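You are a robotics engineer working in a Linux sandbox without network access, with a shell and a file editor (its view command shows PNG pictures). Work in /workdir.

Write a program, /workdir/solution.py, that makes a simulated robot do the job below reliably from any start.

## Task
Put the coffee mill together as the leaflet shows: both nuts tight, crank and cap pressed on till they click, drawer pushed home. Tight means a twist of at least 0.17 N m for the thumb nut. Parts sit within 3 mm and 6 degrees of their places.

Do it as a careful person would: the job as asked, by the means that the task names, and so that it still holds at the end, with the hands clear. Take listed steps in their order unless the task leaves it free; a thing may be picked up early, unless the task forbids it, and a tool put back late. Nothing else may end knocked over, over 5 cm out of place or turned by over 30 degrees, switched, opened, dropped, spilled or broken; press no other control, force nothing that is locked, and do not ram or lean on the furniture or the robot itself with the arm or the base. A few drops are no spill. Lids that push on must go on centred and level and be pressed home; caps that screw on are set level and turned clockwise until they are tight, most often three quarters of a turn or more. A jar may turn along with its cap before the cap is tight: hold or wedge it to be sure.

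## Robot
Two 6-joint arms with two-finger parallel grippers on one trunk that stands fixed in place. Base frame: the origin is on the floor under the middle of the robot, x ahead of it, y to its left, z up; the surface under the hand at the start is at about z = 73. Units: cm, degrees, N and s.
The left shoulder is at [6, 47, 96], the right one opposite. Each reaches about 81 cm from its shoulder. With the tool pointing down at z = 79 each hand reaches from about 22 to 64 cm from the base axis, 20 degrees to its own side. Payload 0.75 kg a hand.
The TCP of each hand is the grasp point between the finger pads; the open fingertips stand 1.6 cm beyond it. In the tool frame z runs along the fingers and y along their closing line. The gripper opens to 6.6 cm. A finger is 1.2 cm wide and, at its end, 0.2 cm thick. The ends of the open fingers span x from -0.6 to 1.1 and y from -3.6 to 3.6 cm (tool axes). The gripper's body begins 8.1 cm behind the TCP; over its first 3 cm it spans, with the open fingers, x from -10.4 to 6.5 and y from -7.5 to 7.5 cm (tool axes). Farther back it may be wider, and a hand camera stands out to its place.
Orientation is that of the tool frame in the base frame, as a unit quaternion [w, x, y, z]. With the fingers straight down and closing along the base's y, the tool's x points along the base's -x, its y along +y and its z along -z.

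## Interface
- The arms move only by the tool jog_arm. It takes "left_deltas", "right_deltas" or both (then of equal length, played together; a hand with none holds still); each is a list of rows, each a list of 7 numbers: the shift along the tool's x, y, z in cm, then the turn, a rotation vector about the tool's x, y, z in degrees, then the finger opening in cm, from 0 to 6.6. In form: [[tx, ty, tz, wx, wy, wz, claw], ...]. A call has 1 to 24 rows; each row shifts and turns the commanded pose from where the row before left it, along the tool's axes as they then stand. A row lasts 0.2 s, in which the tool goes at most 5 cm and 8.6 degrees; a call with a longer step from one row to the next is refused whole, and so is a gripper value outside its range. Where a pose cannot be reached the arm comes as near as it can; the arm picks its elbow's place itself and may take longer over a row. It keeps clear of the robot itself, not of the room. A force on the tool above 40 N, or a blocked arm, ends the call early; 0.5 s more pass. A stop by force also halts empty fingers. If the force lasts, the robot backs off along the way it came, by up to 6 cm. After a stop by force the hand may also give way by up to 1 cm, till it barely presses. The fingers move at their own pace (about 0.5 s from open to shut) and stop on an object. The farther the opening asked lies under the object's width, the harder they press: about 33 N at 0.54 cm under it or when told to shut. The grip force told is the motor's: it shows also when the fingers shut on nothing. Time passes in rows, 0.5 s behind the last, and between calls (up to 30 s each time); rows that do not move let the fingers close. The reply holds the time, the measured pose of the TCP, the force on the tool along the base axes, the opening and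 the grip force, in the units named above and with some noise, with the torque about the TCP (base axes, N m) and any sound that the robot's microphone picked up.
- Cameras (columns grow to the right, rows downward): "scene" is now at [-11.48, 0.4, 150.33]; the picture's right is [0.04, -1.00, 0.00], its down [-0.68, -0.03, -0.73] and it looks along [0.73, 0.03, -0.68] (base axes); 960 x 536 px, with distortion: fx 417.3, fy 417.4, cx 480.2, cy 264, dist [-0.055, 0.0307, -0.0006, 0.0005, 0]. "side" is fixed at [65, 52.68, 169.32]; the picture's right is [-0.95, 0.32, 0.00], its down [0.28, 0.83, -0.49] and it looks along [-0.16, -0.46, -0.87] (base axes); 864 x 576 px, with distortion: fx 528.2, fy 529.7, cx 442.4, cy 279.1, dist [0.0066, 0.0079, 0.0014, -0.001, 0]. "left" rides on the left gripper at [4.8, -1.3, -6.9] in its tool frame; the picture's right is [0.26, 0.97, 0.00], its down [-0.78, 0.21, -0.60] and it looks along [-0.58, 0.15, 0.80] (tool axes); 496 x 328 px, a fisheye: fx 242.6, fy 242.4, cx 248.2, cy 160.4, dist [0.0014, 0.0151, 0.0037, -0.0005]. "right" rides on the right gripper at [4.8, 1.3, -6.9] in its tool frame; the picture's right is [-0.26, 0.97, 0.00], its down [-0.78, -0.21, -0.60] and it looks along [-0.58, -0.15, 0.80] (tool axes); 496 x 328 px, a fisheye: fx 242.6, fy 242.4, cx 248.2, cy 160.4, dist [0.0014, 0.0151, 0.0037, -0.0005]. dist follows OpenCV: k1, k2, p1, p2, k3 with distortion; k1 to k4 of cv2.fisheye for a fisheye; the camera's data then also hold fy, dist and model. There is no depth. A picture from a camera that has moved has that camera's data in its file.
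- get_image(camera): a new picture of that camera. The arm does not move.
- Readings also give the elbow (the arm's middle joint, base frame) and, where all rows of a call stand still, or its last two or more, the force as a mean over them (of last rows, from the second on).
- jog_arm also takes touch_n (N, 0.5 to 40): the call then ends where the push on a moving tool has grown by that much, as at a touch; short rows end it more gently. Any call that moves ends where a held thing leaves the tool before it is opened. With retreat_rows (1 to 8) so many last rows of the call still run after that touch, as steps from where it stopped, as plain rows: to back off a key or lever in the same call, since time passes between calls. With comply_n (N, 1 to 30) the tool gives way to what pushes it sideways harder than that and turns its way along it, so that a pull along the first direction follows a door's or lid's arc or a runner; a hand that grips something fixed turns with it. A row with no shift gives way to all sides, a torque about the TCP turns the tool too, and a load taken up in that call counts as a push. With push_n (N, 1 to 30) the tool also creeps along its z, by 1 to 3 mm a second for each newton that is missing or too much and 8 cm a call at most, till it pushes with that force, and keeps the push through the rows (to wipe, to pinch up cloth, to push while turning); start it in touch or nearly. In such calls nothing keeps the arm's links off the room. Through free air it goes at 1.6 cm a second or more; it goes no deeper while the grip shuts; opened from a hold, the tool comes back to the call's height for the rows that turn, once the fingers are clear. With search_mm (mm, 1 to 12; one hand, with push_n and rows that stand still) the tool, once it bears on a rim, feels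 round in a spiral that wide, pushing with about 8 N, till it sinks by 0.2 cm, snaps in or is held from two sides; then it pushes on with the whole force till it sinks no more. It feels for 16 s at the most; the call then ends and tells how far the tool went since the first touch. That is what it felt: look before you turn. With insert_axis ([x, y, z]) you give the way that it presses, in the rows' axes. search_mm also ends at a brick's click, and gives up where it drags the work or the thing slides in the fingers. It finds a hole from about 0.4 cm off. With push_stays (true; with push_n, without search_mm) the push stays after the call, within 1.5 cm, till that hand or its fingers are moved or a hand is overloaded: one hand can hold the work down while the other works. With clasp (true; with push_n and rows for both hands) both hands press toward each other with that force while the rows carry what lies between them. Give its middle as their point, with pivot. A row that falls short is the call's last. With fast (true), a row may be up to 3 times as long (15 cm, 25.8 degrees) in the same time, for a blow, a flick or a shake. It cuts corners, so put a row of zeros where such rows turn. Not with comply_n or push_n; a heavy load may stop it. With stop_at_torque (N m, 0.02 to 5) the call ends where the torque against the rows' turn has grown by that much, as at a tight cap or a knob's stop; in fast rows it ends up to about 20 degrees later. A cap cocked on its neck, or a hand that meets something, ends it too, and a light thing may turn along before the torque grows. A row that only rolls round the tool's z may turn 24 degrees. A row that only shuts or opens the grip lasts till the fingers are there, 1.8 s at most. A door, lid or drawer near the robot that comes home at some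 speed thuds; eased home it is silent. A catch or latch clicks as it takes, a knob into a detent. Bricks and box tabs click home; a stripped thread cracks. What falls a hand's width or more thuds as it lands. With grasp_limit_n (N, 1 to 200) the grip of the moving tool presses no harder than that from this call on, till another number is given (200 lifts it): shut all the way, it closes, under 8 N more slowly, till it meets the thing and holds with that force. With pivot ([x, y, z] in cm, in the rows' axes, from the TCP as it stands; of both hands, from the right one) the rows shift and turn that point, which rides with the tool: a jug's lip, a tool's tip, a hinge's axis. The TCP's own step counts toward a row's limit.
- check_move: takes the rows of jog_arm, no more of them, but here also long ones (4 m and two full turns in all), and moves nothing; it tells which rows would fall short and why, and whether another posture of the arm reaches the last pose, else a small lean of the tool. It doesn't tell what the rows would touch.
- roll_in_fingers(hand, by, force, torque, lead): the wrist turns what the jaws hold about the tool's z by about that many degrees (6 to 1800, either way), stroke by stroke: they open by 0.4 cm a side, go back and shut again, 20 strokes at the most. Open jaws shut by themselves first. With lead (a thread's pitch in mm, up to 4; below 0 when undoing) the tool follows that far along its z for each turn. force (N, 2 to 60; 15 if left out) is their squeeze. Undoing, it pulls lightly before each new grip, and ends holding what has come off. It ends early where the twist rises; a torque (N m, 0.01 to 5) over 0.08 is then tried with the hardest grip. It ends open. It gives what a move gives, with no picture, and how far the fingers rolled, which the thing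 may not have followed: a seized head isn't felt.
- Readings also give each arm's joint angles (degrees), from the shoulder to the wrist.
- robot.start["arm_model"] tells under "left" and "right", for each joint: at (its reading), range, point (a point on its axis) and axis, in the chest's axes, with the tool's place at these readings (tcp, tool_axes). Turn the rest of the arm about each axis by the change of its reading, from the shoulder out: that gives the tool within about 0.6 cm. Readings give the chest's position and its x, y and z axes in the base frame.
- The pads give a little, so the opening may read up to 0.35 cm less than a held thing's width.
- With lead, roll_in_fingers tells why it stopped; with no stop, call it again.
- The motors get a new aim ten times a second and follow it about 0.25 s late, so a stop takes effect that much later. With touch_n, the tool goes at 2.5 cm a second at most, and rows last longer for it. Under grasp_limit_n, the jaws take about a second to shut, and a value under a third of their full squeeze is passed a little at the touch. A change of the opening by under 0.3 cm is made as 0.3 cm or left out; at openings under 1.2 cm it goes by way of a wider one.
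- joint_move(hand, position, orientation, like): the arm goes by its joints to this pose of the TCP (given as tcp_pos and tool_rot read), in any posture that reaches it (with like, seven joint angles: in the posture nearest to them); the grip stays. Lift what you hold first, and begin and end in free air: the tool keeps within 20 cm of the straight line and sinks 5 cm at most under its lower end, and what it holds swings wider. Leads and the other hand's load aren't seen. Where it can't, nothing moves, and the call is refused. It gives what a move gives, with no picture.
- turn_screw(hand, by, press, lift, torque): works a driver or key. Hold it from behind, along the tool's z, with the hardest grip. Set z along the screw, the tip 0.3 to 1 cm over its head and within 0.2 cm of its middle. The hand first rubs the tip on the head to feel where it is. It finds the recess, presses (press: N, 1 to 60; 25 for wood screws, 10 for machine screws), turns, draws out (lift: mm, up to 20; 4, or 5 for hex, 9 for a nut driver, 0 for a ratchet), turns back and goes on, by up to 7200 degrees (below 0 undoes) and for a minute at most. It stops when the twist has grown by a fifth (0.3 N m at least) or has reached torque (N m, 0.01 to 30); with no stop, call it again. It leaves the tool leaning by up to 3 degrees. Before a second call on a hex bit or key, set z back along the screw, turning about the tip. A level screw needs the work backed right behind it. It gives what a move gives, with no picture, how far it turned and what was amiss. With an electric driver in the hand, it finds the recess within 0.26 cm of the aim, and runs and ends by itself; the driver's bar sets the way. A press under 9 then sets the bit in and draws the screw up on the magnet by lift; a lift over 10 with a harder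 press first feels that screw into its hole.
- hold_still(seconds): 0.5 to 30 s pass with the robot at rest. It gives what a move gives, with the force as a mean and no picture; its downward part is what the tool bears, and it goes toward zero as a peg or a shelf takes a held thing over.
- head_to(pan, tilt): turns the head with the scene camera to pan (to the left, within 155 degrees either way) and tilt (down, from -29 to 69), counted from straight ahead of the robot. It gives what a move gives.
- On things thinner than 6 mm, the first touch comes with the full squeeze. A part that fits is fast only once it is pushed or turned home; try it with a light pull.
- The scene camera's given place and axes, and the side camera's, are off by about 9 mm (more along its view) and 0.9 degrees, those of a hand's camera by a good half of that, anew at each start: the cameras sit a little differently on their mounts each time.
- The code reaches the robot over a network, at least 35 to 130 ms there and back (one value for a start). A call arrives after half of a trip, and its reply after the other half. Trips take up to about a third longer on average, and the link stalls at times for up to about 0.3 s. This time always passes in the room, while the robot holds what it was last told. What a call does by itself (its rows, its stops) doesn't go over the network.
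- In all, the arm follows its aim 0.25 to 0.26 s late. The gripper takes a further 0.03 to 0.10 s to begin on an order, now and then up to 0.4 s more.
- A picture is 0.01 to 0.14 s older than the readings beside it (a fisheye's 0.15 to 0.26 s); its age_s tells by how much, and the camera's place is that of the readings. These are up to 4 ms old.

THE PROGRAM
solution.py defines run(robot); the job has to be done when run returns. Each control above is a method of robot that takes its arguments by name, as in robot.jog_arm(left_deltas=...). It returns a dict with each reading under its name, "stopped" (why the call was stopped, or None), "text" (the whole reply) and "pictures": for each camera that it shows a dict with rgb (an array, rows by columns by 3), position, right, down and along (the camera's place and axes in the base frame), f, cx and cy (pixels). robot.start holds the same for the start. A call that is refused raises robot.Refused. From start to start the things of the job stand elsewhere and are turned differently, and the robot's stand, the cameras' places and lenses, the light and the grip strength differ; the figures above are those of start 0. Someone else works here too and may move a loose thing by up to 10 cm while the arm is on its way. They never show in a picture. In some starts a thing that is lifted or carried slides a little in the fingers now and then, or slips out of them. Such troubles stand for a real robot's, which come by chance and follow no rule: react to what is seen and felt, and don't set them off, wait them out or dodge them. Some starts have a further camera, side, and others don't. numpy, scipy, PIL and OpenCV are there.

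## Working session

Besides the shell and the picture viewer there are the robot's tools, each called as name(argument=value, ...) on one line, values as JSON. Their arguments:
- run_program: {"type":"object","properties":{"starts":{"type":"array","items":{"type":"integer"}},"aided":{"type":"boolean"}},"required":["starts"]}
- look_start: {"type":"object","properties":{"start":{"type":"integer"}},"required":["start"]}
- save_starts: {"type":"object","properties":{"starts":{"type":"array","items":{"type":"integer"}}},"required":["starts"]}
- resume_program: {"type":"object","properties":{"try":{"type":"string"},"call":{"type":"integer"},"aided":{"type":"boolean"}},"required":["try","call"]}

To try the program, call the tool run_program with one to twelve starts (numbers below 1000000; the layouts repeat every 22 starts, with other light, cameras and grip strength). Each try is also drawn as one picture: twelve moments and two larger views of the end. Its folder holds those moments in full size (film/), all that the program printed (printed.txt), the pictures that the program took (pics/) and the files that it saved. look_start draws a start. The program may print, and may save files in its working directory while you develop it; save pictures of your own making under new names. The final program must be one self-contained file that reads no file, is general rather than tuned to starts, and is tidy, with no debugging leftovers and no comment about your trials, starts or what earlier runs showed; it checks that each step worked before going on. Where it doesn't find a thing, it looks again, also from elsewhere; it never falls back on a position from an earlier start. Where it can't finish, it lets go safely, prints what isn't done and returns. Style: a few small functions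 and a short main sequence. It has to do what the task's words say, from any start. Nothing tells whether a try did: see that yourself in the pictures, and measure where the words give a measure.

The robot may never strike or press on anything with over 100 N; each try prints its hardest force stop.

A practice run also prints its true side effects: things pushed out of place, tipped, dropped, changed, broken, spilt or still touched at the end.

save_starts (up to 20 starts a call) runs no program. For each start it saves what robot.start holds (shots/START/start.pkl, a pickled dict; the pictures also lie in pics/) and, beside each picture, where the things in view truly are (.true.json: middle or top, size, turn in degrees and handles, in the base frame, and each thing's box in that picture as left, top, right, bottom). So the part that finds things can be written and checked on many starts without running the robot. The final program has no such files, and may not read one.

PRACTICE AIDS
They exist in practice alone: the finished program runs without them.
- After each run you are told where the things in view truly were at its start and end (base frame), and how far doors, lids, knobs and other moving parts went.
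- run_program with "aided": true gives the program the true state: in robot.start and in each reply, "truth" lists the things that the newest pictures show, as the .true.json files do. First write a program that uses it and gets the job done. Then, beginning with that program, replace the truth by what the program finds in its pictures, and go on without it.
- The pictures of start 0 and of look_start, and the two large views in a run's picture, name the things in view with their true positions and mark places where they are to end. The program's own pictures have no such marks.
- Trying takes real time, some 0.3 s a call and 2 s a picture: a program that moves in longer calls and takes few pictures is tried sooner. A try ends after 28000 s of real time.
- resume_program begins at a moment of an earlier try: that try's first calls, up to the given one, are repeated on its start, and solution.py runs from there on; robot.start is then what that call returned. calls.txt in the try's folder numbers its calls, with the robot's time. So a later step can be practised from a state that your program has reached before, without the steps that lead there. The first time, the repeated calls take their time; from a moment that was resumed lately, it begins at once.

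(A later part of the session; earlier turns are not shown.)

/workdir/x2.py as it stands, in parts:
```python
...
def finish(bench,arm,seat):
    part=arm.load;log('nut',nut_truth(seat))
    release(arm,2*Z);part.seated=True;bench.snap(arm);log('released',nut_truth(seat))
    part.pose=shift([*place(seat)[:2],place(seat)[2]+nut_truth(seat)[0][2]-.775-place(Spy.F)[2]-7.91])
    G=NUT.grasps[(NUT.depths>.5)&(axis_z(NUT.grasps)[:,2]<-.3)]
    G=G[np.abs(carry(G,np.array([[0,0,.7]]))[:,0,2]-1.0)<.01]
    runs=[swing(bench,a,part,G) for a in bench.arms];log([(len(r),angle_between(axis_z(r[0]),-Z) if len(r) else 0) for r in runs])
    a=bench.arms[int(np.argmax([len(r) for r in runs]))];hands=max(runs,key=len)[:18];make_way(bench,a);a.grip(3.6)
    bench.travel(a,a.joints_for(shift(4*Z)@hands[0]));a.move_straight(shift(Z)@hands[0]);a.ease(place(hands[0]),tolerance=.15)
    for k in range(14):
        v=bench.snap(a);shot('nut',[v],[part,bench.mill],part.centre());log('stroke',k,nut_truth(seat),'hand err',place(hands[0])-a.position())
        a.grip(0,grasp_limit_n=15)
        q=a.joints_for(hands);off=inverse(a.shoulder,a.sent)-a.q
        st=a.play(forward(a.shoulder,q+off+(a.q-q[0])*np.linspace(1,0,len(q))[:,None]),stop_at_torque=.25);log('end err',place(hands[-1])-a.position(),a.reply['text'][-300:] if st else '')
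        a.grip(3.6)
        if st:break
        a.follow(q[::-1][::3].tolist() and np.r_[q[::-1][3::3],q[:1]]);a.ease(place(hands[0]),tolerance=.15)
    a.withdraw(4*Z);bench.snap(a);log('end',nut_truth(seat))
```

```bash
cd /workdir && for r in 026_start2 025_start2 024_start2 022_start6; do echo == $r; grep -h "stop_at_torque" runs/$r/log.txt | cut -c1-260 | sed 's/claw 0.0//; s/stop_at_torque/sat/' | awk '{print}' | tail -n 22 | cut -c1-230 | grep -n "" | awk 'NR%1==0' | grep "!!\|M" | sed 's/pos \[[^]]*\]//' | tail -n 20; done; grep -c "stop_at_torque.*!!" runs/02[2-6]*/log.txt
```

```text
== 026_start2
3: 549  597    jog r 7  {'sat': 0.15}  F [6.5, 2.6, -6.7] M [0.01, 0.02, 0.42] gap 2.34 33.1 
4: 551  605    jog r 7  {'sat': 0.15}  F [10.8, 6.2, -10.6] M [0.05, 0.0, 0.14] gap 2.37 33.1 
5: 554  613    jog r 7  {'sat': 0.15}  F [11.2, 6.7, -9.7] M [0.15, 0.07, 0.35] gap 2.37 33.0 
6: 556  621    jog r 7  {'sat': 0.15}  F [11.5, 6.4, -10.0] M [0.09, 0.04, 0.43] gap 2.37 33.2 
7: 558  627    jog r 7  {'sat': 0.15}  F [11.1, 7.5, -8.9] M [0.05, 0.02, 0.45] gap 2.37 33.0 
8: 560  633    jog r 7  {'sat': 0.15}  F [10.9, 5.8, -8.8] M [0.02, 0.01, 0.43] gap 2.37 32.8 
9: 562  640    jog r 7  {'sat': 0.15}  F [14.1, 9.8, -9.9] M [-0.01, -0.01, 0.38] gap 2.37 32.8 
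10: 564  646    jog r 7  {'sat': 0.15}  F [11.1, 7.2, -8.6] M [-0.03, 0.01, 0.41] gap 2.37 32.4 
11: 567  653    jog r 7  {'sat': 0.15}  F [12.0, 5.8, -8.9] M [0.0, -0.03, 0.43] gap 2.37 32.5 
12: 569  661    jog r 7  {'sat': 0.15}  F [12.3, 6.3, -9.4] M [0.03, 0.0, 0.42] gap 2.37 33.2 
13: 571  669    jog r 7  {'sat': 0.15}  F [11.2, 6.5, -8.2] M [-0.03, -0.04, 0.44] gap 2.37 33.5 
14: 573  677    jog r 7  {'sat': 0.15}  F [11.6, 5.8, -8.4] M [0.0, 0.02, 0.4] gap 2.37 32.6 
15: 575  685    jog r 7  {'sat': 0.15}  F [14.0, 7.8, -10.2] M [0.04, -0.01, 0.45] gap 2.37 32.6 
16: 577  692    jog r 7  {'sat': 0.15}  F [12.5, 7.7, -10.3] M [-0.12, 0.04, 0.37] gap 2.37 33.6 
17: 580  699    jog r 7  {'sat': 0.15}  F [13.3, 8.9, -9.7] M [-0.05, 0.07, 0.57] gap 2.37 32.6 
18: 582  705    jog r 7  {'sat': 0.15}  F [13.8, 9.0, -9.6] M [0.03, 0.12, 0.59] gap 2.37 32.8 
19: 584  712    jog r 7  {'sat': 0.15}  F [14.1, 8.8, -10.5] M [0.01, 0.06, 0.49] gap 2.37 32.7 
20: 586  722    jog r 7  {'sat': 0.15}  F [12.6, 7.7, -9.9] M [0.0, -0.01, 0.45] gap 2.37 32.8 
21: 588  729    jog r 7  {'sat': 0.15}  F [15.2, 9.3, -9.4] M [0.02, 0.16, 0.6] gap 2.37 33.2 
22: 590  736    jog r 7  {'sat': 0.15}  F [13.4, 9.3, -9.9] M [0.13, 0.12, 0.61] gap 2.37 32.9 
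== 025_start2
1: 456  225    jog r 11  {'sat': 0.15}  F [10.6, 7.0, -6.6] M [-0.07, 0.28, 0.14] gap 2.34 32.7 
2: 461  235    jog r 11  {'sat': 0.15}  F [7.8, 4.7, -4.0] M [-0.05, 0.15, 0.17] gap 2.37 33.4 
3: 466  245    jog r 11  {'sat': 0.15}  F [10.9, 6.0, -4.8] M [-0.05, 0.31, 0.1] gap 2.37 33.4 
4: 471  256    jog r 11  {'sat': 0.15}  F [14.0, 9.5, -6.6] M [0.04, 0.28, 0.12] gap 2.34 33.1 
5: 476  266    jog r 11  {'sat': 0.15}  F [10.5, 4.9, -3.3] M [-0.06, 0.26, 0.16] gap 2.34 32.7 
6: 481  277    jog r 11  {'sat': 0.15}  F [13.1, 7.5, -4.8] M [-0.08, 0.26, 0.11] gap 2.37 32.8 
7: 486  289    jog r 11  {'sat': 0.15}  F [8.6, 3.8, -3.7] M [-0.07, 0.26, 0.13] gap 2.37 32.8 
8: 491  302    jog r 11  {'sat': 0.15}  F [13.6, 9.2, -6.4] M [-0.04, 0.22, 0.12] gap 2.34 34.0 
9: 496  315    jog r 11  {'sat': 0.15}  F [14.6, 9.1, -7.5] M [-0.04, 0.31, 0.12] gap 2.34 33.4 
10: 501  329    jog r 12  {'sat': 0.15}  F [13.5, 7.5, -6.1] M [0.03, 0.27, 0.11] gap 2.37 32.9 
11: 506  343    jog r 12  {'sat': 0.15}  F [10.9, 6.3, -6.3] M [0.02, 0.15, 0.12] gap 2.37 33.3 
12: 511  357    jog r 11  {'sat': 0.15}  F [11.8, 7.5, -5.8] M [-0.11, 0.31, 0.15] gap 2.34 33.5 
13: 516  369    jog r 12  {'sat': 0.15}  F [10.9, 6.5, -3.7] M [-0.13, 0.26, 0.15] gap 2.34 33.3 
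14: 521  379    jog r 12  {'sat': 0.15}  F [11.8, 7.7, -6.7] M [0.12, 0.03, 0.04] gap 2.37 33.2 
== 024_start2
3: 447  381    jog r 5  {'sat': 0.15}  F [12.8, 6.9, -4.8] M [0.02, 0.17, 0.13] gap 2.34 32.8 
4: 451  391    jog r 6  {'sat': 0.15}  F [13.0, 8.8, -7.2] M [0.05, 0.22, 0.12] gap 2.34 32.9 
5: 455  401    jog r 6  {'sat': 0.15}  F [13.3, 8.2, -5.0] M [-0.09, 0.27, 0.15] gap 2.37 33.3 
6: 459  410    jog r 6  {'sat': 0.15}  F [12.0, 7.3, -6.0] M [-0.07, 0.25, 0.09] gap 2.37 32.5 
7: 464  420    jog r 5  {'sat': 0.15}  F [10.1, 5.7, -4.4] M [-0.13, 0.28, 0.13] gap 2.34 32.8 
8: 468  429    jog r 6  {'sat': 0.15}  F [15.4, 9.4, -6.7] M [-0.06, 0.24, 0.13] gap 2.34 32.7 
9: 472  438    jog r 6  {'sat': 0.15}  F [11.2, 6.1, -4.7] M [-0.13, 0.25, 0.14] gap 2.37 33.1 
10: 476  449    jog r 6  {'sat': 0.15}  F [12.7, 7.6, -5.1] M [-0.05, 0.27, 0.16] gap 2.37 32.9 
11: 481  458    jog r 5  {'sat': 0.15}  F [10.8, 6.7, -3.8] M [-0.16, 0.29, 0.1] gap 2.34 33.4 
12: 485  468    jog r 6  {'sat': 0.15}  F [10.9, 6.5, -4.8] M [-0.11, 0.25, 0.12] gap 2.37 33.2 
13: 489  477    jog r 5  {'sat': 0.15}  F [10.1, 4.3, -3.7] M [-0.05, 0.19, 0.11] gap 2.37 32.7 
14: 493  488    jog r 7  {'sat': 0.15}  F [11.7, 6.4, -4.6] M [-0.08, 0.27, 0.13] gap 2.37 33.1 
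15: 498  498    jog r 7  {'sat': 0.15}  F [9.8, 4.1, -3.9] M [0.07, 0.26, 0.16] gap 2.34 32.3 
16: 502  508    jog r 6  {'sat': 0.15}  F [9.9, 5.4, -4.0] M [-0.02, 0.24, 0.15] gap 2.37 33.6 
17: 506  517    jog r 5  {'sat': 0.15}  F [12.1, 7.4, -4.7] M [-0.09, 0.27, 0.14] gap 2.37 33.2 
18: 510  526    jog r 6  {'sat': 0.15}  F [12.0, 6.6, -5.5] M [-0.07, 0.24, 0.14] gap 2.34 32.9 
19: 515  540    jog r 6  {'sat': 0.15}  F [12.8, 7.7, -6.1] M [0.11, 0.27, 0.16] gap 2.34 32.5 
20: 519  550    jog r 5  {'sat': 0.15}  F [12.4, 8.6, -5.3] M [-0.07, 0.3, 0.13] gap 2.37 33.2 
21: 523  559    jog r 5  {'sat': 0.15}  F [9.4, 5.1, -3.2] M [-0.1, 0.28, 0.12] gap 2.37 32.3 
22: 527  569    jog r 6  {'sat': 0.15}  F [13.1, 8.6, -5.5] M [0.06, 0.15, 0.12] gap 2.34 32.8 
== 022_start6
3: 626 1484    jog l 24  {'sat': 0.3}  F [-7.7, 7.7, -0.3] M [-0.04, -0.33, 0.09] gap 2.38 15.5 
4: 627 1494    jog l 17  {'sat': 0.3}  F [-10.8, 7.6, 0.2] M [-0.02, -0.28, 0.25] gap 2.41 16.6 
5: 635 1520    jog l 24  {'sat': 0.3}  F [-6.1, 5.7, 0.6] M [0.06, -0.13, 0.12] gap 2.38 14.4 
6: 636 1526    jog l 16  {'sat': 0.3}  F [-11.1, 7.7, 1.4] M [-0.05, -0.23, 0.31] gap 2.41 16.7 
7: 644 1549    jog l 24  {'sat': 0.3}  F [-10.5, 10.1, -0.3] M [-0.05, -0.3, 0.12] gap 2.38 14.7 
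8: 645 1554    jog l 16  {'sat': 0.3}  F [-10.6, 7.2, 1.0] M [-0.08, -0.18, 0.27] gap 2.41 16.1 
9: 652 1579    jog l 24  {'sat': 0.3}  F [-8.7, 8.5, 0.2] M [-0.04, -0.34, 0.12] gap 2.38 14.4 
10: 653 1584    jog l 16  {'sat': 0.3}  F [-11.3, 8.8, -0.1] M [-0.22, -0.15, 0.32] gap 2.41 15.8 
11: 663 1613    jog l 24  {'sat': 0.3}  F [-6.4, 6.0, -0.4] M [-0.12, -0.2, 0.06] gap 2.38 16.0 
12: 664 1622    jog l 17  {'sat': 0.3}  F [-10.5, 7.4, 0.5] M [-0.16, -0.19, 0.29] gap 2.41 16.4 
13: 674 1648    jog l 24  {'sat': 0.3}  F [-7.7, 7.2, 0.3] M [-0.25, -0.21, 0.03] gap 2.38 15.2 
14: 675 1654    jog l 17  {'sat': 0.3}  F [-10.8, 9.0, 0.8] M [-0.02, -0.29, 0.25] gap 2.41 16.9 
15: 683 1675    jog l 24  {'sat': 0.3}  F [-9.8, 8.5, -0.6] M [-0.04, -0.33, 0.1] gap 2.38 15.1 
16: 684 1679    jog l 16  {'sat': 0.3}  F [-9.4, 6.2, 1.5] M [0.0, -0.22, 0.28] gap 2.41 17.0 
17: 694 1700    jog l 24  {'sat': 0.3}  F [-8.6, 7.2, 0.3] M [-0.12, -0.25, 0.13] gap 2.38 15.5 
18: 695 1705    jog l 16  {'sat': 0.3}  F [-10.2, 6.5, 0.3] M [-0.02, -0.28, 0.25] gap 2.41 16.1 
19: 702 1723    jog l 24  {'sat': 0.3}  F [-6.2, 4.9, 0.7] M [0.0, -0.2, 0.07] gap 2.38 15.7 
20: 703 1729    jog l 16  {'sat': 0.3}  F [-10.6, 7.1, 0.4] M [0.01, -0.17, 0.24] gap 2.41 16.7 
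21: 712 1750    jog l 24  {'sat': 0.3}  F [-6.3, 5.6, 0.4] M [-0.04, -0.23, 0.04] gap 2.39 15.8 
22: 713 1757    jog l 17  {'sat': 0.3}  F [2.1, -1.1, 2.8] M [0.15, 0.06, 0.12] gap 2.39 16.2 
runs/022_start2/log.txt:0
runs/022_start6/log.txt:0
runs/023_start11/log.txt:0
runs/023_start2/log.txt:0
runs/023_start6/log.txt:0
runs/023_start9/log.txt:0
runs/024_start2/log.txt:0
runs/025_start2/log.txt:0
runs/026_start2/log.txt:0
```

```bash
cd /workdir && sed -n '/^ 634 /,$p' runs/037_start14/log.txt | grep -v '^  File\|^    [a-z~^]\|^     *[~^]' | grep -v followed | sed -n '/> insert/,$p' | cut -c1-215 | grep -v "jog r 1 \|jog l 1 " | head -70
```

```text
 695 1241   98 > insert 
 696 1242   98    jog r 13 claw 0.0  pos [42.35, -7.48, 99.96] F [4.2, 10.2, -2.8] M [0.03, 0.03, -0.11] gap 2.36 33.3 
 697 1244   98    jog r 24 claw 0.0  pos [47.7, -5.63, 91.57] F [-8.4, -7.2, 0.1] M [-0.23, 0.06, 0.0] gap 2.36 32.5 
 698 1245   98    jog r 18 claw 0.0  pos [58.72, -3.06, 97.93] F [-11.0, -6.1, -0.2] M [-0.08, -0.12, -0.07] gap 2.36 32.9 
 699 1246   98    jog r 7 claw 0.0  pos [59.19, -2.64, 87.6] F [-6.6, -3.8, 2.3] M [-0.1, 0.13, 0.16] gap 2.36 33.0 
 699 1246   98 > pass_gate 0.71
 700 1246   98    jog l 2 claw 6.6  pos [33.86, 39.58, 104.29] F [0.1, 0.0, 0.0] M [0.02, 0.01, 0.01] gap 6.56 0.1 
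 701 1249   98    jog l 24 claw 6.6  pos [56.12, 6.5, 91.05] F [-9.6, 6.0, 1.6] M [0.15, 0.13, -0.05] gap 6.56 0.1 
 702 1249   98    jog l 2 claw 6.6  pos [56.61, 5.44, 90.05] F [-9.4, 5.5, 2.1] M [0.14, 0.09, -0.13] gap 6.56 0.1 
 703 1250   98    jog r 5 claw 0.0  pos [59.09, -2.41, 85.62] F [-11.9, -5.8, 2.6] M [-0.06, -0.21, -0.12] gap 2.36 32.8 
 704 1250   98   study thumb nut sup 0.62 moved [ 0.    0.   -0.03  0.06 -1.17 -0.08] gap 2.36
 705 1251   99   measure thumb nut off [-0.16 -0.04  1.72 -0.65 -0.21 -0.2 ] sup 0.62 box 0.19 lean [-0.18  0.64] mill [0.5  0.04 1.28] true [ 5.1 -5.  11.1] tilt 2 yaw 111.0 err [-0.82  0.55  0.02]
 709 1253   99   eased True 4 [ 0.16  0.04 -0.66] left [ 0.02 -0.05  0.05  0.23 -0.09 -0.03]
 710 1253   99   study thumb nut sup 0.66 moved [ 0.02  0.   -0.08 -0.07 -1.46  0.11] gap 2.36
 711 1254   99   measure thumb nut off [-0.04 -0.18  0.98  0.19  0.75 -0.24] sup 0.67 box 0.18 lean [-0.15  0.34] mill [0.47 0.1  1.7 ] true [ 5.3 -5.  10.2] tilt 2 yaw 111.0 err [-0.88  0.38  0.18]
 719 1260   99   eased False 8 [ 0.04  0.18 -0.77] left [-0.07 -0.04 -0.19 -0.56 -0.22  0.38]
 720 1261   99   study thumb nut sup 0.63 moved [ 0.01  0.01 -0.04  0.18 -0.84 -0.26] gap 2.36
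 721 1262  100   measure thumb nut off [ 0.01  0.02  0.3   0.36 -0.39 -0.91] sup 0.67 box 0.19 lean [-0.05  0.88] mill [0.47 0.11 2.03] true [ 5.3 -4.8  9.6] tilt 3 yaw 111.0 err [-0.84  0.38  0.09]
 722 1263  100   study thumb nut sup 0.67 moved [ 0.04  0.01 -0.07 -0.06  0.24  0.09] gap 2.36
 723 1264  100   measure thumb nut off [ 0.03  0.05  0.24  0.15 -0.58 -0.23] sup 0.59 box 0.17 lean [-0.05  0.84] mill [0.46 0.09 1.58] true [ 5.3 -4.8  9.6] tilt 3 yaw 111.0 err [-0.83  0.42  0.04]
 726 1267  100   eased False 3 [-0.03 -0.05 -0.54] left [-0.07 -0.09 -0.59 -0.51  0.12  0.28]
 727 1268  100   study thumb nut sup 0.63 moved [ 0.03  0.   -0.07 -0.08 -0.49  0.12] gap 2.36
 728 1269  101   measure thumb nut off [0.08 0.11 0.22 0.21 0.35 0.15] sup 0.65 box 0.18 lean [-0.16  0.77] mill [0.46 0.05 1.14] true [ 5.3 -4.8  9.6] tilt 3 yaw 111.0 err [-0.76  0.47  0.01]
 728 1269  101 > let_go 
 729 1270  101    jog r 2 claw 0.0  pos [59.2, -2.14, 84.13] F [12.4, 7.7, -2.9] M [0.02, 0.16, 0.19] gap 2.36 32.9 
 730 1271  101    jog r 2 claw 3.8  pos [59.14, -2.19, 84.03] F [11.0, 5.3, -4.1] M [0.01, 0.14, 0.12] gap 3.78 0.3 
 731 1272  101    jog r 8 claw 3.8  pos [59.43, -2.34, 87.93] F [1.6, 0.5, -6.6] M [0.12, -0.12, -0.21] gap 3.77 0.1 
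 733 1273  101   sits thumb nut False [  0.03   0.35   0.04   0.26   0.12 179.97] sup 0.20 136 true [ 7.5 -5.4  1.3] tilt 149 yaw 56.0 err [-3.02  1.28  8.14]
 733 1273  101 > recover 
 734 1274  101    jog l 2 claw 6.6  pos [56.76, 5.24, 90.1] F [1.3, -0.6, -2.1] M [0.04, 0.08, -0.06] gap 6.56 0.1 
 735 1274  101    jog r 2 claw 3.8  pos [59.42, -2.33, 88.04] F [4.5, 2.4, -1.6] M [0.02, 0.14, 0.04] gap 3.77 0.0 
 736 1274  101    jog r 2 claw 3.77  pos [59.42, -2.33, 88.05] F [3.1, 1.4, -1.8] M [0.04, 0.12, 0.03] gap 3.77 0.0 
 737 1275  101    jog r 10 claw 3.77  pos [58.58, -4.17, 91.51] F [13.9, 8.4, -4.4] M [0.06, -0.09, -0.2] gap 3.77 0.1 
 738 1276  101    jog l 24 claw 6.6  pos [35.43, 38.11, 103.82] F [8.7, -2.3, 1.6] M [-0.1, -0.12, 0.01] gap 6.56 0.1 
 739 1277  101    jog l 2 claw 6.6  pos [33.91, 39.54, 104.1] F [8.4, -2.8, 2.7] M [-0.09, -0.16, -0.03] gap 6.56 0.0 
 740 1278  102    jog r 24 claw 3.77  pos [33.24, -41.04, 103.77] F [7.3, 2.9, 1.0] M [0.14, -0.19, 0.01] gap 3.77 0.1 
 741 1278  102 > locate 
 743 1280  102 > survey 
 744 1281  102    jog l 2 claw 6.6  pos [33.79, 39.63, 104.03] F [5.0, -1.6, 1.2] M [-0.08, -0.07, -0.01] gap 6.56 0.0 
 745 1281  102    jog l 9 claw 6.6  pos [36.6, 38.37, 99.61] F [1.2, 0.2, 4.4] M [0.07, 0.18, -0.09] gap 6.56 0.0 
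 747 1283  102    jog l 16 claw 6.6  pos [50.36, 38.56, 98.28] F [-6.5, 0.0, -0.2] M [0.06, 0.13, -0.19] gap 6.56 0.0 
 749 1285  102    jog l 16 claw 6.6  pos [58.34, 21.09, 95.74] F [-12.6, 3.0, -0.5] M [-0.06, -0.07, 0.15] gap 6.56 0.0 
 751 1286  103    jog l 14 claw 6.6  pos [35.96, 14.08, 99.84] F [10.9, -8.9, 0.6] M [-0.19, -0.11, 0.07] gap 6.56 0.0 
 753 1288  103    jog l 15 claw 6.6  pos [34.03, 39.42, 104.17] F [8.6, -3.4, 2.6] M [-0.1, -0.06, 0.06] gap 6.56 0.0 
 754 1288  103    jog r 2 claw 6.6  pos [33.02, -41.25, 103.72] F [2.8, 1.5, -0.3] M [-0.11, 0.02, -0.01] gap 6.57 0.1 
 755 1289  103    jog r 22 claw 6.6  pos [39.04, -36.77, 100.08] F [-6.6, -3.8, -2.3] M [0.13, -0.14, 0.04] gap 6.57 0.0 
 757 1291  103    jog r 10 claw 6.6  pos [49.63, -30.52, 97.71] F [-6.4, -4.3, 0.0] M [-0.07, 0.09, -0.18] gap 6.57 0.0 
 759 1292  103    jog r 15 claw 6.6  pos [56.83, -16.27, 97.09] F [-12.1, -10.8, -4.3] M [0.07, -0.22, 0.08] gap 6.57 0.1 
 761 1294  103    jog r 15 claw 6.6  pos [38.23, -14.66, 98.96] F [5.7, 10.0, -0.4] M [-0.11, 0.18, -0.09] gap 6.57 0.0 
 763 1296  103    jog r 23 claw 6.6  pos [33.24, -41.33, 103.84] F [4.9, 1.9, 1.5] M [-0.02, -0.24, 0.05] gap 6.57 0.1 
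 765 1307  113   found thumb nut [-5.21  5.53  8.83] true [-4.4  4.3  8.8] tilt 0 yaw -9.0 err [-1.24  1.39  0.04]
 765 1307  113   found hopper lid [ -1.83 -36.68   0.26] true [ -0.6 -37.8   0.3] tilt 25 yaw 110.0 err [-2.57  1.25 -0.03]
 765 1307  113   found setting collar [  5.29 -28.91   0.59] true [  6.2 -29.8   0.6] tilt 0 yaw -136.0 err [-2.13  0.84 -0.  ]
 765 1307  113   found mill crank [-2.85 28.24  1.21] true [-2.8 27.6  1.1] tilt 85 yaw -65.0 err [0.06 0.81 0.12]
 765 1307  113   found spindle cap [ -8.74 -12.05   0.9 ] true [ -7.9 -13.    0.9] tilt 0 yaw 76.0 err [-1.68  1.26  0.01]
 765 1307  113   found grounds drawer [-15.87  22.58   1.55] true [-15.7  21.5   1.5] tilt 16 yaw -14.0 err [-0.2   1.47  0.06]
 766 1309  113    jog l 2 claw 6.6  pos [33.82, 39.57, 104.17] F [1.8, -1.1, 0.3] M [-0.07, -0.03, 0.01] gap 6.56 0.2 
 767 1310  113    jog l 24 claw 6.6  pos [49.39, 7.24, 88.05] F [-10.5, 10.1, -0.3] M [0.17, 0.1, -0.01] gap 6.56 0.2 
 770 1312  113    jog l 14 claw 6.6  pos [47.62, 5.5, 88.44] F [-6.8, 7.3, 1.1] M [0.1, 0.19, 0.07] gap 6.56 0.1 
 771 1313  114   identify thumb nut True sup 0.78 [51.02  6.53 82.83] tilt 0.4@98 yaw 110.3 true [-4.4  4.3  8.8] tilt 0 yaw -9.0 err [-0.49  1.04  0.19]
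 771 1313  114 > fetch 
 771 1315  115 > pick left thumb nut tilt 36 az -82 v depth 0.90
 772 1315  115    jog l 2 claw 3.8  pos [47.65, 5.43, 88.44] F [-3.2, 3.2, 0.9] M [0.04, 0.05, -0.01] gap 3.76 0.1 
 773 1316  115    jog l 4 claw 3.8  pos [47.41, 5.76, 92.02] F [10.5, -12.7, -2.2] M [-0.11, -0.19, -0.04] gap 3.76 0.1 
 774 1317  115    jog l 17 claw 3.8  pos [50.77, 7.7, 91.7] F [14.9, -8.7, -1.6] M [0.13, 0.09, -0.16] gap 3.76 0.1 
 775 1317  115    jog l 3 claw 3.8  pos [50.88, 7.59, 90.51] F [-10.8, 6.8, -0.8] M [0.03, -0.2, 0.05] gap 3.76 0.1 
 776 1318  115    jog l 4 claw 3.8  pos [50.92, 7.54, 89.1] F [1.2, -0.8, 4.2] M [0.09, -0.01, -0.09] gap 3.76 0.2 
 778 1319  115    jog l 8 claw 3.8  pos [51.04, 5.47, 85.61] F [-10.8, 7.8, 1.7] M [0.0, -0.08, 0.0] gap 3.76 0.1 
 782 1321  115   eased True 3 [-0.13  0.1  -0.99] left [ 0.12  0.04 -0.06 -0.2  -0.33  0.32]
 783 1321  115    jog l 2 claw 0.0  pos [50.91, 5.52, 84.61] F [-7.3, 5.1, 4.2] M [0.02, -0.19, 0.13] gap 2.38 33.3 
```

View /workdir/runs/037_start14/film.png

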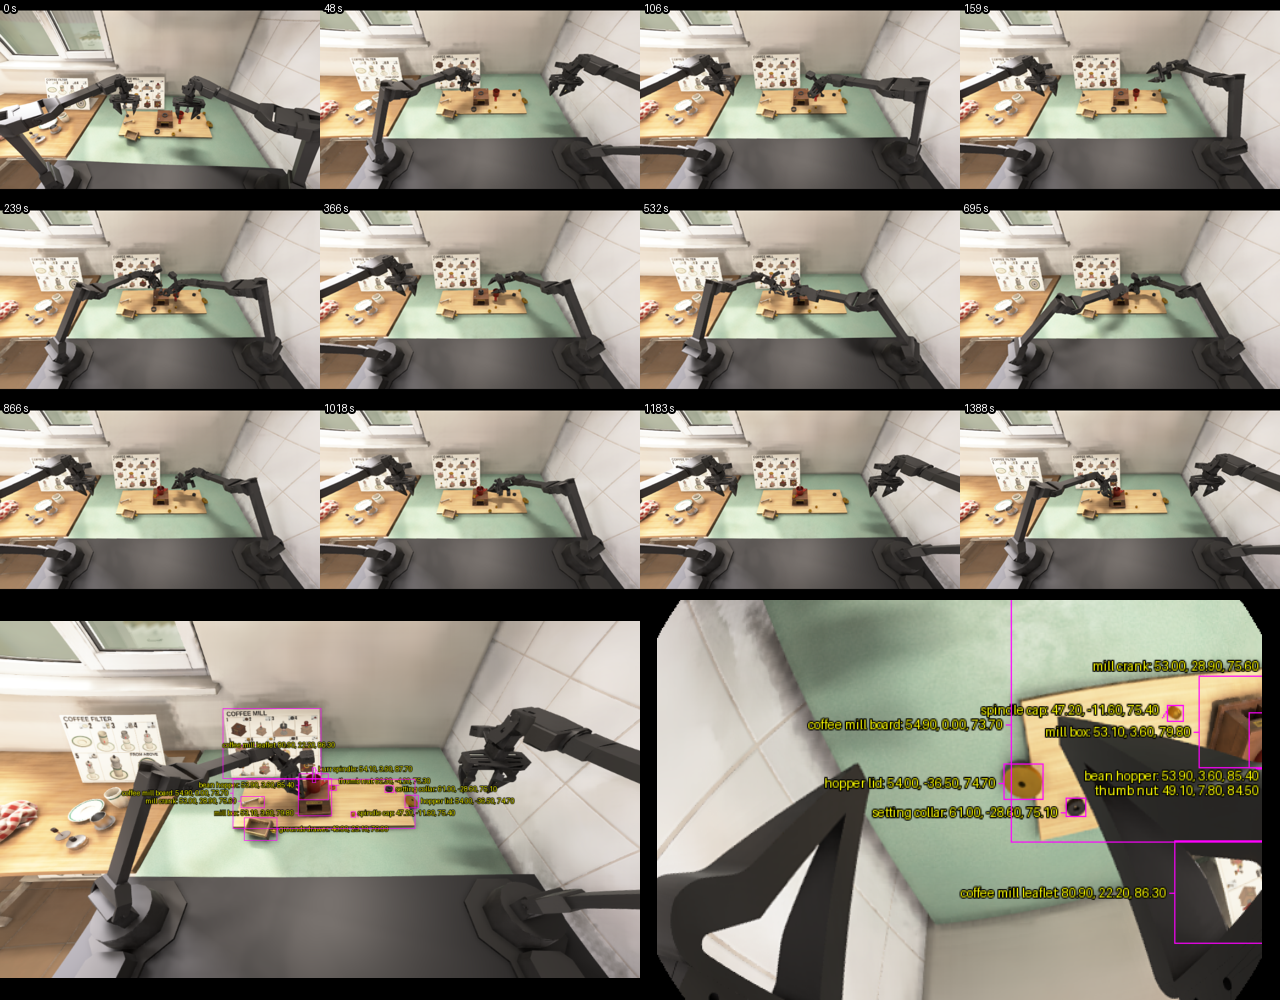

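```bash
cd /workdir && sed -n '/^ 62[0-9] /,/CHECKPOINT 5/p' runs/037_start14/log.txt | grep -v '^  File\|^    [a-z~^]\|^     *[~^]' | grep -v followed | cut -c1-190 | head -42; for s in 11 15 17 20 21; do echo == $s; sed -n '/CHECKPOINT 7/,$p' runs/037_start$s/log.txt | grep "measure hopper lid\|sits hopper lid\|TROUBLE in insert" | head -9 | cut -c1-215; done
```

```text
 620 1163   84    jog l 21 claw 3.4  pos [50.93, 4.77, 85.11] F [-11.1, 16.3, 2.5] M [-0.17, -0.01, -0.1] gap 3.41 0.2 
 621 1164   84    jog l 1 claw 3.4  pos [50.93, 4.76, 85.11] F [-15.5, 19.9, 2.8] M [-0.23, -0.22, -0.21] gap 3.39 0.1 
 622 1165   84    jog l 1 claw 3.4  pos [50.96, 4.74, 85.1] F [-2.0, -2.3, 9.4] M [-0.16, -0.14, -0.06] gap 3.39 0.1 
 623 1166   84    jog l 1 claw 3.4  pos [50.95, 4.72, 85.12] F [-19.5, 25.1, 4.5] M [-0.27, -0.43, -0.3] gap 3.39 0.0 
 624 1167   84    jog l 1 claw 3.4  pos [50.98, 4.72, 85.1] F [-7.7, 6.6, 7.8] M [-0.03, -0.26, -0.11] gap 3.38 0.1 
 625 1168   84    jog l 1 claw 3.4  pos [51.01, 4.69, 85.09] F [-4.9, 2.4, 8.5] M [-0.03, -0.27, -0.01] gap 3.38 0.0 
 626 1169   84    jog l 1 claw 3.4  pos [51.01, 4.68, 85.09] F [-10.8, 10.5, 8.5] M [-0.11, -0.26, -0.09] gap 3.38 0.0 
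 627 1170   84    jog l 1 claw 3.4  pos [51.02, 4.68, 85.09] F [-14.5, 16.6, 6.5] M [-0.1, -0.3, -0.17] gap 3.38 0.1 
 628 1171   84    jog l 1 claw 3.4  pos [51.04, 4.65, 85.08] F [-4.5, 0.3, 9.6] M [-0.1, -0.1, -0.06] gap 3.39 0.1 
 629 1172   85    jog l 1 claw 3.4  pos [51.05, 4.65, 85.1] F [-3.7, 2.6, 5.2] M [-0.14, -0.29, -0.08] gap 3.4 0.1 
 630 1173   85    jog l 1 claw 3.4  pos [51.06, 4.63, 85.1] F [1.4, -4.2, 4.7] M [0.13, -0.2, -0.03] gap 3.4 0.0 
 631 1174   85    jog l 1 claw 3.4  pos [51.07, 4.64, 85.09] F [5.2, -6.7, 3.0] M [0.01, -0.08, -0.02] gap 3.4 0.0 
 632 1175   85    jog l 1 claw 3.4  pos [51.03, 4.66, 85.04] F [6.2, -9.0, 2.4] M [0.04, 0.08, 0.11] gap 3.44 1.2 
 633 1176   85    jog l 1 claw 3.4  pos [51.0, 4.66, 85.04] F [-7.4, 14.0, 2.1] M [0.01, -0.15, -0.11] gap 3.44 1.1 
 633 1176   85   eased True 13 [-0.03 -0.22 -0.12] left [-0.1  -0.12 -0.04  0.23  0.23  0.25]
 634 1181   85    jog l 23 claw 0.0  pos [51.68, 4.46, 85.95] F [0.2, 1.0, -0.8] M [-0.09, -0.04, 0.06] gap 0.0 23.7 !!['stopped in row 13 (left hand): the held thing left the tool; the comm
 634 1181   85 TROUBLE in screw_down the left arm was stopped: stopped in row 13 (left hand): the held thing left the tool; the commanded pose is now the measured one
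 634 1181   85 > recover 
 635 1182   85    jog l 2 claw 0.0  pos [51.73, 4.46, 86.02] F [-1.3, 0.7, -4.8] M [-0.03, -0.03, 0.08] gap 0.0 23.4 
 636 1183   85    jog l 2 claw 0.8  pos [51.79, 4.46, 86.11] F [-1.4, 0.2, -4.4] M [0.09, 0.15, 0.03] gap 0.8 0.0 
 637 1185   85    jog l 8 claw 0.8  pos [50.98, 5.26, 91.33] F [10.7, -9.2, -4.5] M [-0.16, -0.07, 0.03] gap 0.8 0.1 
 638 1186   85    jog r 2 claw 0.0  pos [53.59, -3.04, 82.56] F [-1.3, -0.9, 15.3] M [0.3, 0.18, 0.06] gap 0.0 25.7 
 639 1188   85    jog r 2 claw 0.8  pos [53.65, -3.07, 82.56] F [-2.8, -2.0, 16.6] M [0.33, 0.32, 0.21] gap 0.79 0.0 
 640 1189   85    jog r 8 claw 0.8  pos [53.14, -5.62, 82.1] F [13.7, 8.0, -6.7] M [0.03, -0.07, -0.19] gap 0.8 0.1 
 641 1191   85    jog l 19 claw 0.8  pos [34.01, 39.45, 104.26] F [8.0, -2.4, 2.6] M [-0.06, -0.18, -0.03] gap 0.8 0.0 
 642 1191   85    jog r 6 claw 0.8  pos [52.79, -5.99, 88.26] F [12.6, 7.6, -5.3] M [-0.02, 0.01, 0.07] gap 0.8 0.1 
 643 1193   85    jog r 24 claw 0.8  pos [35.4, -37.96, 101.43] F [7.7, 2.6, 1.1] M [0.16, -0.19, -0.02] gap 0.8 0.1 
 644 1193   85    jog r 3 claw 0.8  pos [33.31, -41.06, 102.57] F [6.8, 3.0, 1.3] M [0.13, -0.17, 0.05] gap 0.8 0.0 
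 644 1193   85 Traceback (most recent call last):
<run_path>.Trouble: the left arm was stopped: stopped in row 13 (left hand): the held thing left the tool; the commanded pose is now the measured one

 644 1193   85 > recover 
 645 1194   85    jog l 2 claw 0.8  pos [33.96, 39.44, 104.28] F [3.3, -0.9, -1.4] M [-0.03, -0.1, -0.02] gap 0.8 0.1 
 646 1194   85    jog r 2 claw 0.8  pos [33.38, -40.86, 101.95] F [1.1, -1.4, 4.0] M [0.03, 0.23, -0.03] gap 0.8 0.1 
 646 1194   85 CHECKPOINT 5 call 646
== 11
1174 3599  111   measure hopper lid off [ 0.1  -0.19  6.41 -0.46  0.12 -0.46] sup 0.66 box 0.71 lean [0.23 0.21] mill [-0.08  2.12 -6.33] true [ 0.1 -0.3 19.5] tilt 0 yaw -83.0 err [0.04 0.07 0.17]
1181 3602  111   measure hopper lid off [-0.15 -0.02  5.27 -0.21  0.38  0.07] sup 0.62 box 0.71 lean [0.05 0.14] mill [-0.07  2.13 -6.33] true [-0.1 -0.1 18.4] tilt 0 yaw -82.0 err [0.01 0.05 0.13]
1191 3607  112   measure hopper lid off [-0.09 -0.02  4.37 -0.14  0.03  0.27] sup 0.62 box 0.71 lean [0.24 0.02] mill [-0.07  2.19 -6.38] true [ 0.   0.  17.7] tilt 0 yaw -82.0 err [-0.04 -0.07 -0.07]
1195 3611  112   measure hopper lid off [-0.11  0.12  4.45  0.24  0.04  0.24] sup 0.67 box 0.62 lean [0.13 0.12] mill [-0.07  2.15 -6.45] true [ 0.   0.  17.6] tilt 0 yaw -82.0 err [-0.07  0.07  0.11]
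1202 3615  113   measure hopper lid off [-0.06 -0.03  3.22 -0.21  0.09  0.29] sup 0.64 box 0.62 lean [0.11 0.11] mill [-0.06  2.14 -6.57] true [ 0.  -0.1 16.4] tilt 0 yaw -82.0 err [-0.01  0.03  0.08]
1209 3620  113   measure hopper lid off [ 0.   -0.05  2.41 -0.09  0.14  0.04] sup 0.67 box 0.62 lean [0.52 0.12] mill [-0.06  2.12 -6.71] true [ 0.1 -0.2 15.6] tilt 0 yaw -82.0 err [-0.06  0.04  0.07]
1211 3622  114   measure hopper lid off [ 0.04 -0.14  2.4  -0.12  0.1   0.05] sup 0.66 box 0.62 lean [0.56 0.16] mill [-0.06  2.13 -6.7 ] true [ 0.1 -0.2 15.6] tilt 0 yaw -82.0 err [-0.06  0.04  0.05]
1221 3630  114   measure hopper lid off [ 0.04 -0.03  0.56  0.23  0.05 -0.62] sup 0.65 box 0.64 lean [-0.07  0.2 ] mill [-0.04  2.15 -6.77] true [ 0.1  0.  13.7] tilt 1 yaw -83.0 err [-0.05 -0.04  0.12]
1226 3635  115   sits hopper lid False [ 0.05 -0.12  0.56 -1.61  0.48 95.16] sup 0.17 255 true [ 0.  -0.1 13.2] tilt 0 yaw -83.0 err [ 0.02 -0.    0.62]
== 15
 878 1730  106   measure hopper lid off [0.02 0.02 6.38 0.32 0.23 0.5 ] sup 0.65 box 0.61 lean [ 0.31 -1.04] mill [ 0.47 -0.59  1.18] true [-0.1  0.  19.5] tilt 0 yaw 116.0 err [-0.08 -0.04  0.14]
 884 1734  107   measure hopper lid off [-0.06 -0.05  5.48 -0.31  0.13  0.18] sup 0.66 box 0.60 lean [ 0.21 -1.  ] mill [ 0.47 -0.55  1.07] true [-0.2  0.  18.6] tilt 0 yaw 116.0 err [-0.05 -0.09  0.14]
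 891 1738  107   measure hopper lid off [-0.03  0.09  4.71 -0.27 -0.17 -0.09] sup 0.67 box 0.61 lean [ 0.24 -1.07] mill [ 0.47 -0.54  1.18] true [-0.2  0.1 17.9] tilt 0 yaw 116.0 err [-0.04 -0.06  0.07]
 895 1742  108   measure hopper lid off [-0.1   0.05  4.55 -0.3  -0.39 -0.2 ] sup 0.64 box 0.57 lean [ 0.34 -0.73] mill [ 0.45 -0.51  1.33] true [-0.3  0.1 17.7] tilt 0 yaw 116.0 err [ 0.07 -0.11  0.11]
 902 1748  108   measure hopper lid off [-0.08 -0.05  3.12 -0.27 -0.08  0.26] sup 0.63 box 0.60 lean [ 0.17 -0.6 ] mill [ 0.42 -0.52  1.37] true [-0.2  0.  16.3] tilt 1 yaw 116.0 err [ 0.01 -0.1   0.08]
 909 1753  109   measure hopper lid off [-0.01 -0.04  2.22  0.22  0.23 -0.11] sup 0.63 box 0.63 lean [ 0.56 -0.66] mill [ 0.41 -0.53  1.31] true [-0.2 -0.1 15.4] tilt 1 yaw 116.0 err [ 0.06 -0.05  0.07]
 911 1756  109   measure hopper lid off [-0.15 -0.14  2.09  0.12  0.28 -0.11] sup 0.64 box 0.65 lean [ 0.52 -0.68] mill [ 0.41 -0.52  1.26] true [-0.2  0.  15.3] tilt 1 yaw 116.0 err [ 0.05 -0.14  0.05]
 919 1764  110   measure hopper lid off [-0.01  0.19  0.96  0.07 -0.69  0.49] sup 0.63 box 0.68 lean [ 0.79 -0.45] mill [ 0.43 -0.5   1.28] true [ 0.   0.3 14.2] tilt 0 yaw 116.0 err [-0.02 -0.11  0.02]
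 924 1770  110   measure hopper lid off [-0.01  0.19  0.92 -0.33 -0.71  0.73] sup 0.62 box 0.68 lean [-0.06 -0.3 ] mill [ 0.44 -0.51  1.27] true [-0.1  0.3 14.1] tilt 1 yaw 117.0 err [ 0.07 -0.11  0.08]
== 17
1977 4153  120   measure hopper lid off [ 0.05  0.16  6.21 -0.03  0.34 -0.41] sup 0.66 box 0.11 lean [0.37 0.37] mill [ 1.53 -1.43 -2.12] true [-1.8  0.1 19.5] tilt 1 yaw 56.0 err [ 1.95 -0.08 -0.03]
1981 4155  120   measure hopper lid off [-0.11  0.09  5.42 -0.98  0.43 -0.45] sup 0.64 box 0.17 lean [1.49 0.59] mill [ 1.55 -1.48 -1.98] true [-2.  -0.  18.6] tilt 1 yaw 56.0 err [ 1.98 -0.14  0.08]
1989 4162  122   measure hopper lid off [  0.1    0.09   4.58   3.67 -15.13   0.57] sup 0.66 box 0.11 lean [0.67 1.47] mill [ 1.52 -1.55 -2.72] true [-1.8 -0.1 17.8] tilt 20 yaw 55.0 err [ 1.9  -0.06  0.01]
1993 4167  122   measure hopper lid off [  0.34   0.07   4.65   5.3  -19.22   0.43] sup 0.75 box 0.12 lean [0.85 0.5 ] mill [ 1.53 -1.57 -2.71] true [-1.8 -0.2 17.8] tilt 20 yaw 55.0 err [1.94 0.03 0.06]
2000 4176  123   measure hopper lid off [  0.07  -0.19   2.39   9.18 -19.87   0.34] sup 0.75 box 0.12 lean [ 0.49 -0.49] mill [ 1.62 -1.54 -2.89] true [-2.2 -0.3 15.5] tilt 22 yaw 53.0 err [ 1.96 -0.14  0.09]
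2004 4179  124   measure hopper lid off [ -0.52  -0.27   2.03  11.59 -15.46   1.77] sup 0.73 box 0.12 lean [ 1.11 -0.44] mill [ 1.64 -1.54 -3.6 ] true [-2.8 -0.3 15.1] tilt 19 yaw 53.0 err [ 1.98 -0.31  0.14]
2006 4181  124   measure hopper lid off [ -0.73  -0.4    1.92  11.57 -15.21   1.81] sup 0.73 box 0.11 lean [ 0.82 -0.67] mill [ 1.7  -1.57 -3.64] true [-2.8 -0.3 15.1] tilt 19 yaw 53.0 err [ 1.86 -0.3   0.04]
2016 4191  125   measure hopper lid off [-0.15 -0.33  0.78  6.59 -4.45  2.25] sup 0.73 box 0.12 lean [0.75 0.42] mill [ 1.71 -1.56 -3.7 ] true [-2.2 -0.4 14. ] tilt 8 yaw 52.0 err [ 1.97 -0.06  0.03]
2035 4214  127   measure hopper lid off [-0.09 -0.5   0.63 -0.78  0.66  0.98] sup 0.75 box 0.13 lean [1.1  1.01] mill [ 1.79 -1.53 -3.19] true [-2.1 -0.4 13.9] tilt 1 yaw 51.0 err [ 2.02 -0.08 -0.01]
== 20
 981 1797  126   measure hopper lid off [-0.35  0.08  7.75 -0.18  0.09 -0.13] sup 0.71 box 0.19 lean [-0.3  -0.09] mill [ 0.72 -0.48 -0.31] true [ 1.8  2.6 20.9] tilt 0 yaw -141.0 err [-2.14 -2.48  0.11]
 992 1803  127   measure hopper lid off [-0.12  0.05  5.44  0.01  0.15  0.9 ] sup 0.72 box 0.20 lean [-0.3   0.06] mill [ 0.81 -0.53 -0.88] true [ 2.2  2.5 18.6] tilt 0 yaw -140.0 err [-2.25 -2.41  0.1 ]
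 999 1808  127   measure hopper lid off [-0.14  0.05  4.68 -0.16 -0.   -0.85] sup 0.73 box 0.21 lean [-0.03  0.69] mill [ 0.8  -0.5   0.18] true [ 2.3  2.5 17.8] tilt 0 yaw -141.0 err [-2.28 -2.47  0.14]
1003 1812  128   measure hopper lid off [-0.06  0.06  4.59 -0.11  0.06 -1.36] sup 0.73 box 0.13 lean [-0.17  0.43] mill [ 0.72 -0.53  0.82] true [ 2.3  2.5 17.8] tilt 0 yaw -141.0 err [-2.25 -2.45  0.05]
1009 1816  129   measure hopper lid off [ 0.09 -0.02  3.35 -0.28  0.26 -1.05] sup 0.73 box 0.12 lean [ 0.12 -0.41] mill [ 0.71 -0.49  1.95] true [ 2.3  2.4 16.5] tilt 0 yaw -139.0 err [-2.22 -2.48  0.11]
1015 1821  129   measure hopper lid off [-0.14 -0.06  2.44 -0.24  1.84 -1.86] sup 0.70 box 0.12 lean [0.43 0.41] mill [ 0.71 -0.42  3.76] true [ 2.2  2.4 15.6] tilt 2 yaw -138.0 err [-2.21 -2.56  0.1 ]
1017 1824  130   measure hopper lid off [-0.09 -0.13  2.42 -0.28  1.78 -1.97] sup 0.69 box 0.10 lean [-0.39  0.66] mill [ 0.73 -0.42  3.97] true [ 2.2  2.4 15.6] tilt 2 yaw -138.0 err [-2.22 -2.56  0.08]
1027 1836  131   measure hopper lid off [ 0.12  0.1   0.69  0.18 10.26 -0.9 ] sup 0.63 box 0.13 lean [-0.57  0.62] mill [ 0.65 -0.35  5.2 ] true [ 2.4  2.5 13.9] tilt 10 yaw -136.0 err [-2.07 -2.47  0.03]
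1032 1842  131   measure hopper lid off [ 0.04 -0.01  0.53 -0.02  1.38  0.14] sup 0.61 box 0.09 lean [0.1  0.36] mill [ 0.59 -0.35  5.54] true [ 2.2  2.5 13.8] tilt 0 yaw -137.0 err [-2.1  -2.56 -0.01]
== 21
1519 3054  110   measure hopper lid off [-0.14  0.12  6.21 -0.86  1.63  1.26] sup 0.77 box 0.20 lean [-0.42 -0.31] mill [ 0.82 -1.92 -7.33] true [ 3.3  2.5 19.3] tilt 2 yaw -26.0 err [-3.52 -2.34  0.17]
1524 3057  110   measure hopper lid off [-0.03  0.09  5.56 -0.54  0.88 -0.03] sup 0.75 box 0.19 lean [ 0.01 -0.17] mill [ 0.78 -2.03 -7.5 ] true [ 3.5  2.4 18.5] tilt 1 yaw -27.0 err [-3.56 -2.3   0.32]
1533 3061  110   measure hopper lid off [ 0.05  0.14  4.5  -0.47  0.53  0.72] sup 0.78 box 0.17 lean [ 0.48 -0.44] mill [ 0.69 -2.1  -8.26] true [ 3.5  2.2 17.5] tilt 0 yaw -27.0 err [-3.52 -2.17  0.26]
1539 3065  111   measure hopper lid off [ 0.03  0.11  4.28 -0.71  0.68  1.76] sup 0.75 box 0.16 lean [ 0.57 -0.16] mill [ 0.62 -2.13 -9.2 ] true [ 3.5  2.2 17.4] tilt 1 yaw -27.0 err [-3.47 -2.2   0.14]
1545 3068  111   measure hopper lid off [-0.14  0.07  3.37  0.14  0.03  0.45] sup 0.80 box 0.16 lean [1.54 0.67] mill [ 0.57 -2.13 -9.47] true [ 3.5  2.  16.4] tilt 0 yaw -28.0 err [-3.52 -2.2   0.22]
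1552 3071  111   measure hopper lid off [0.05 0.18 2.3  0.02 0.24 0.75] sup 0.82 box 0.14 lean [1.61 0.4 ] mill [  0.5   -2.26 -10.19] true [ 3.6  1.8 15.3] tilt 0 yaw -29.0 err [-3.49 -1.89  0.26]
1554 3073  112   measure hopper lid off [ 0.05 -0.08  2.26 -0.1   0.51  0.69] sup 0.81 box 0.14 lean [1.72 0.41] mill [  0.49  -2.3  -10.19] true [ 3.6  1.8 15.3] tilt 0 yaw -29.0 err [-3.49 -1.91  0.22]
1560 3077  112   measure hopper lid off [ 0.2  -0.1   1.77 -0.24 -0.45  1.2 ] sup 0.80 box 0.14 lean [1.98 0.47] mill [  0.42  -2.34 -10.92] true [ 3.6  1.8 14.7] tilt 1 yaw -29.0 err [-3.35 -1.9   0.33]
1565 3081  112   measure hopper lid off [ 0.18 -0.19  1.47 -0.79 -0.48  1.25] sup 0.81 box 0.14 lean [2.49 0.26] mill [  0.37  -2.4  -11.48] true [ 3.6  1.8 14.5] tilt 1 yaw -30.0 err [-3.4  -1.88  0.23]
```

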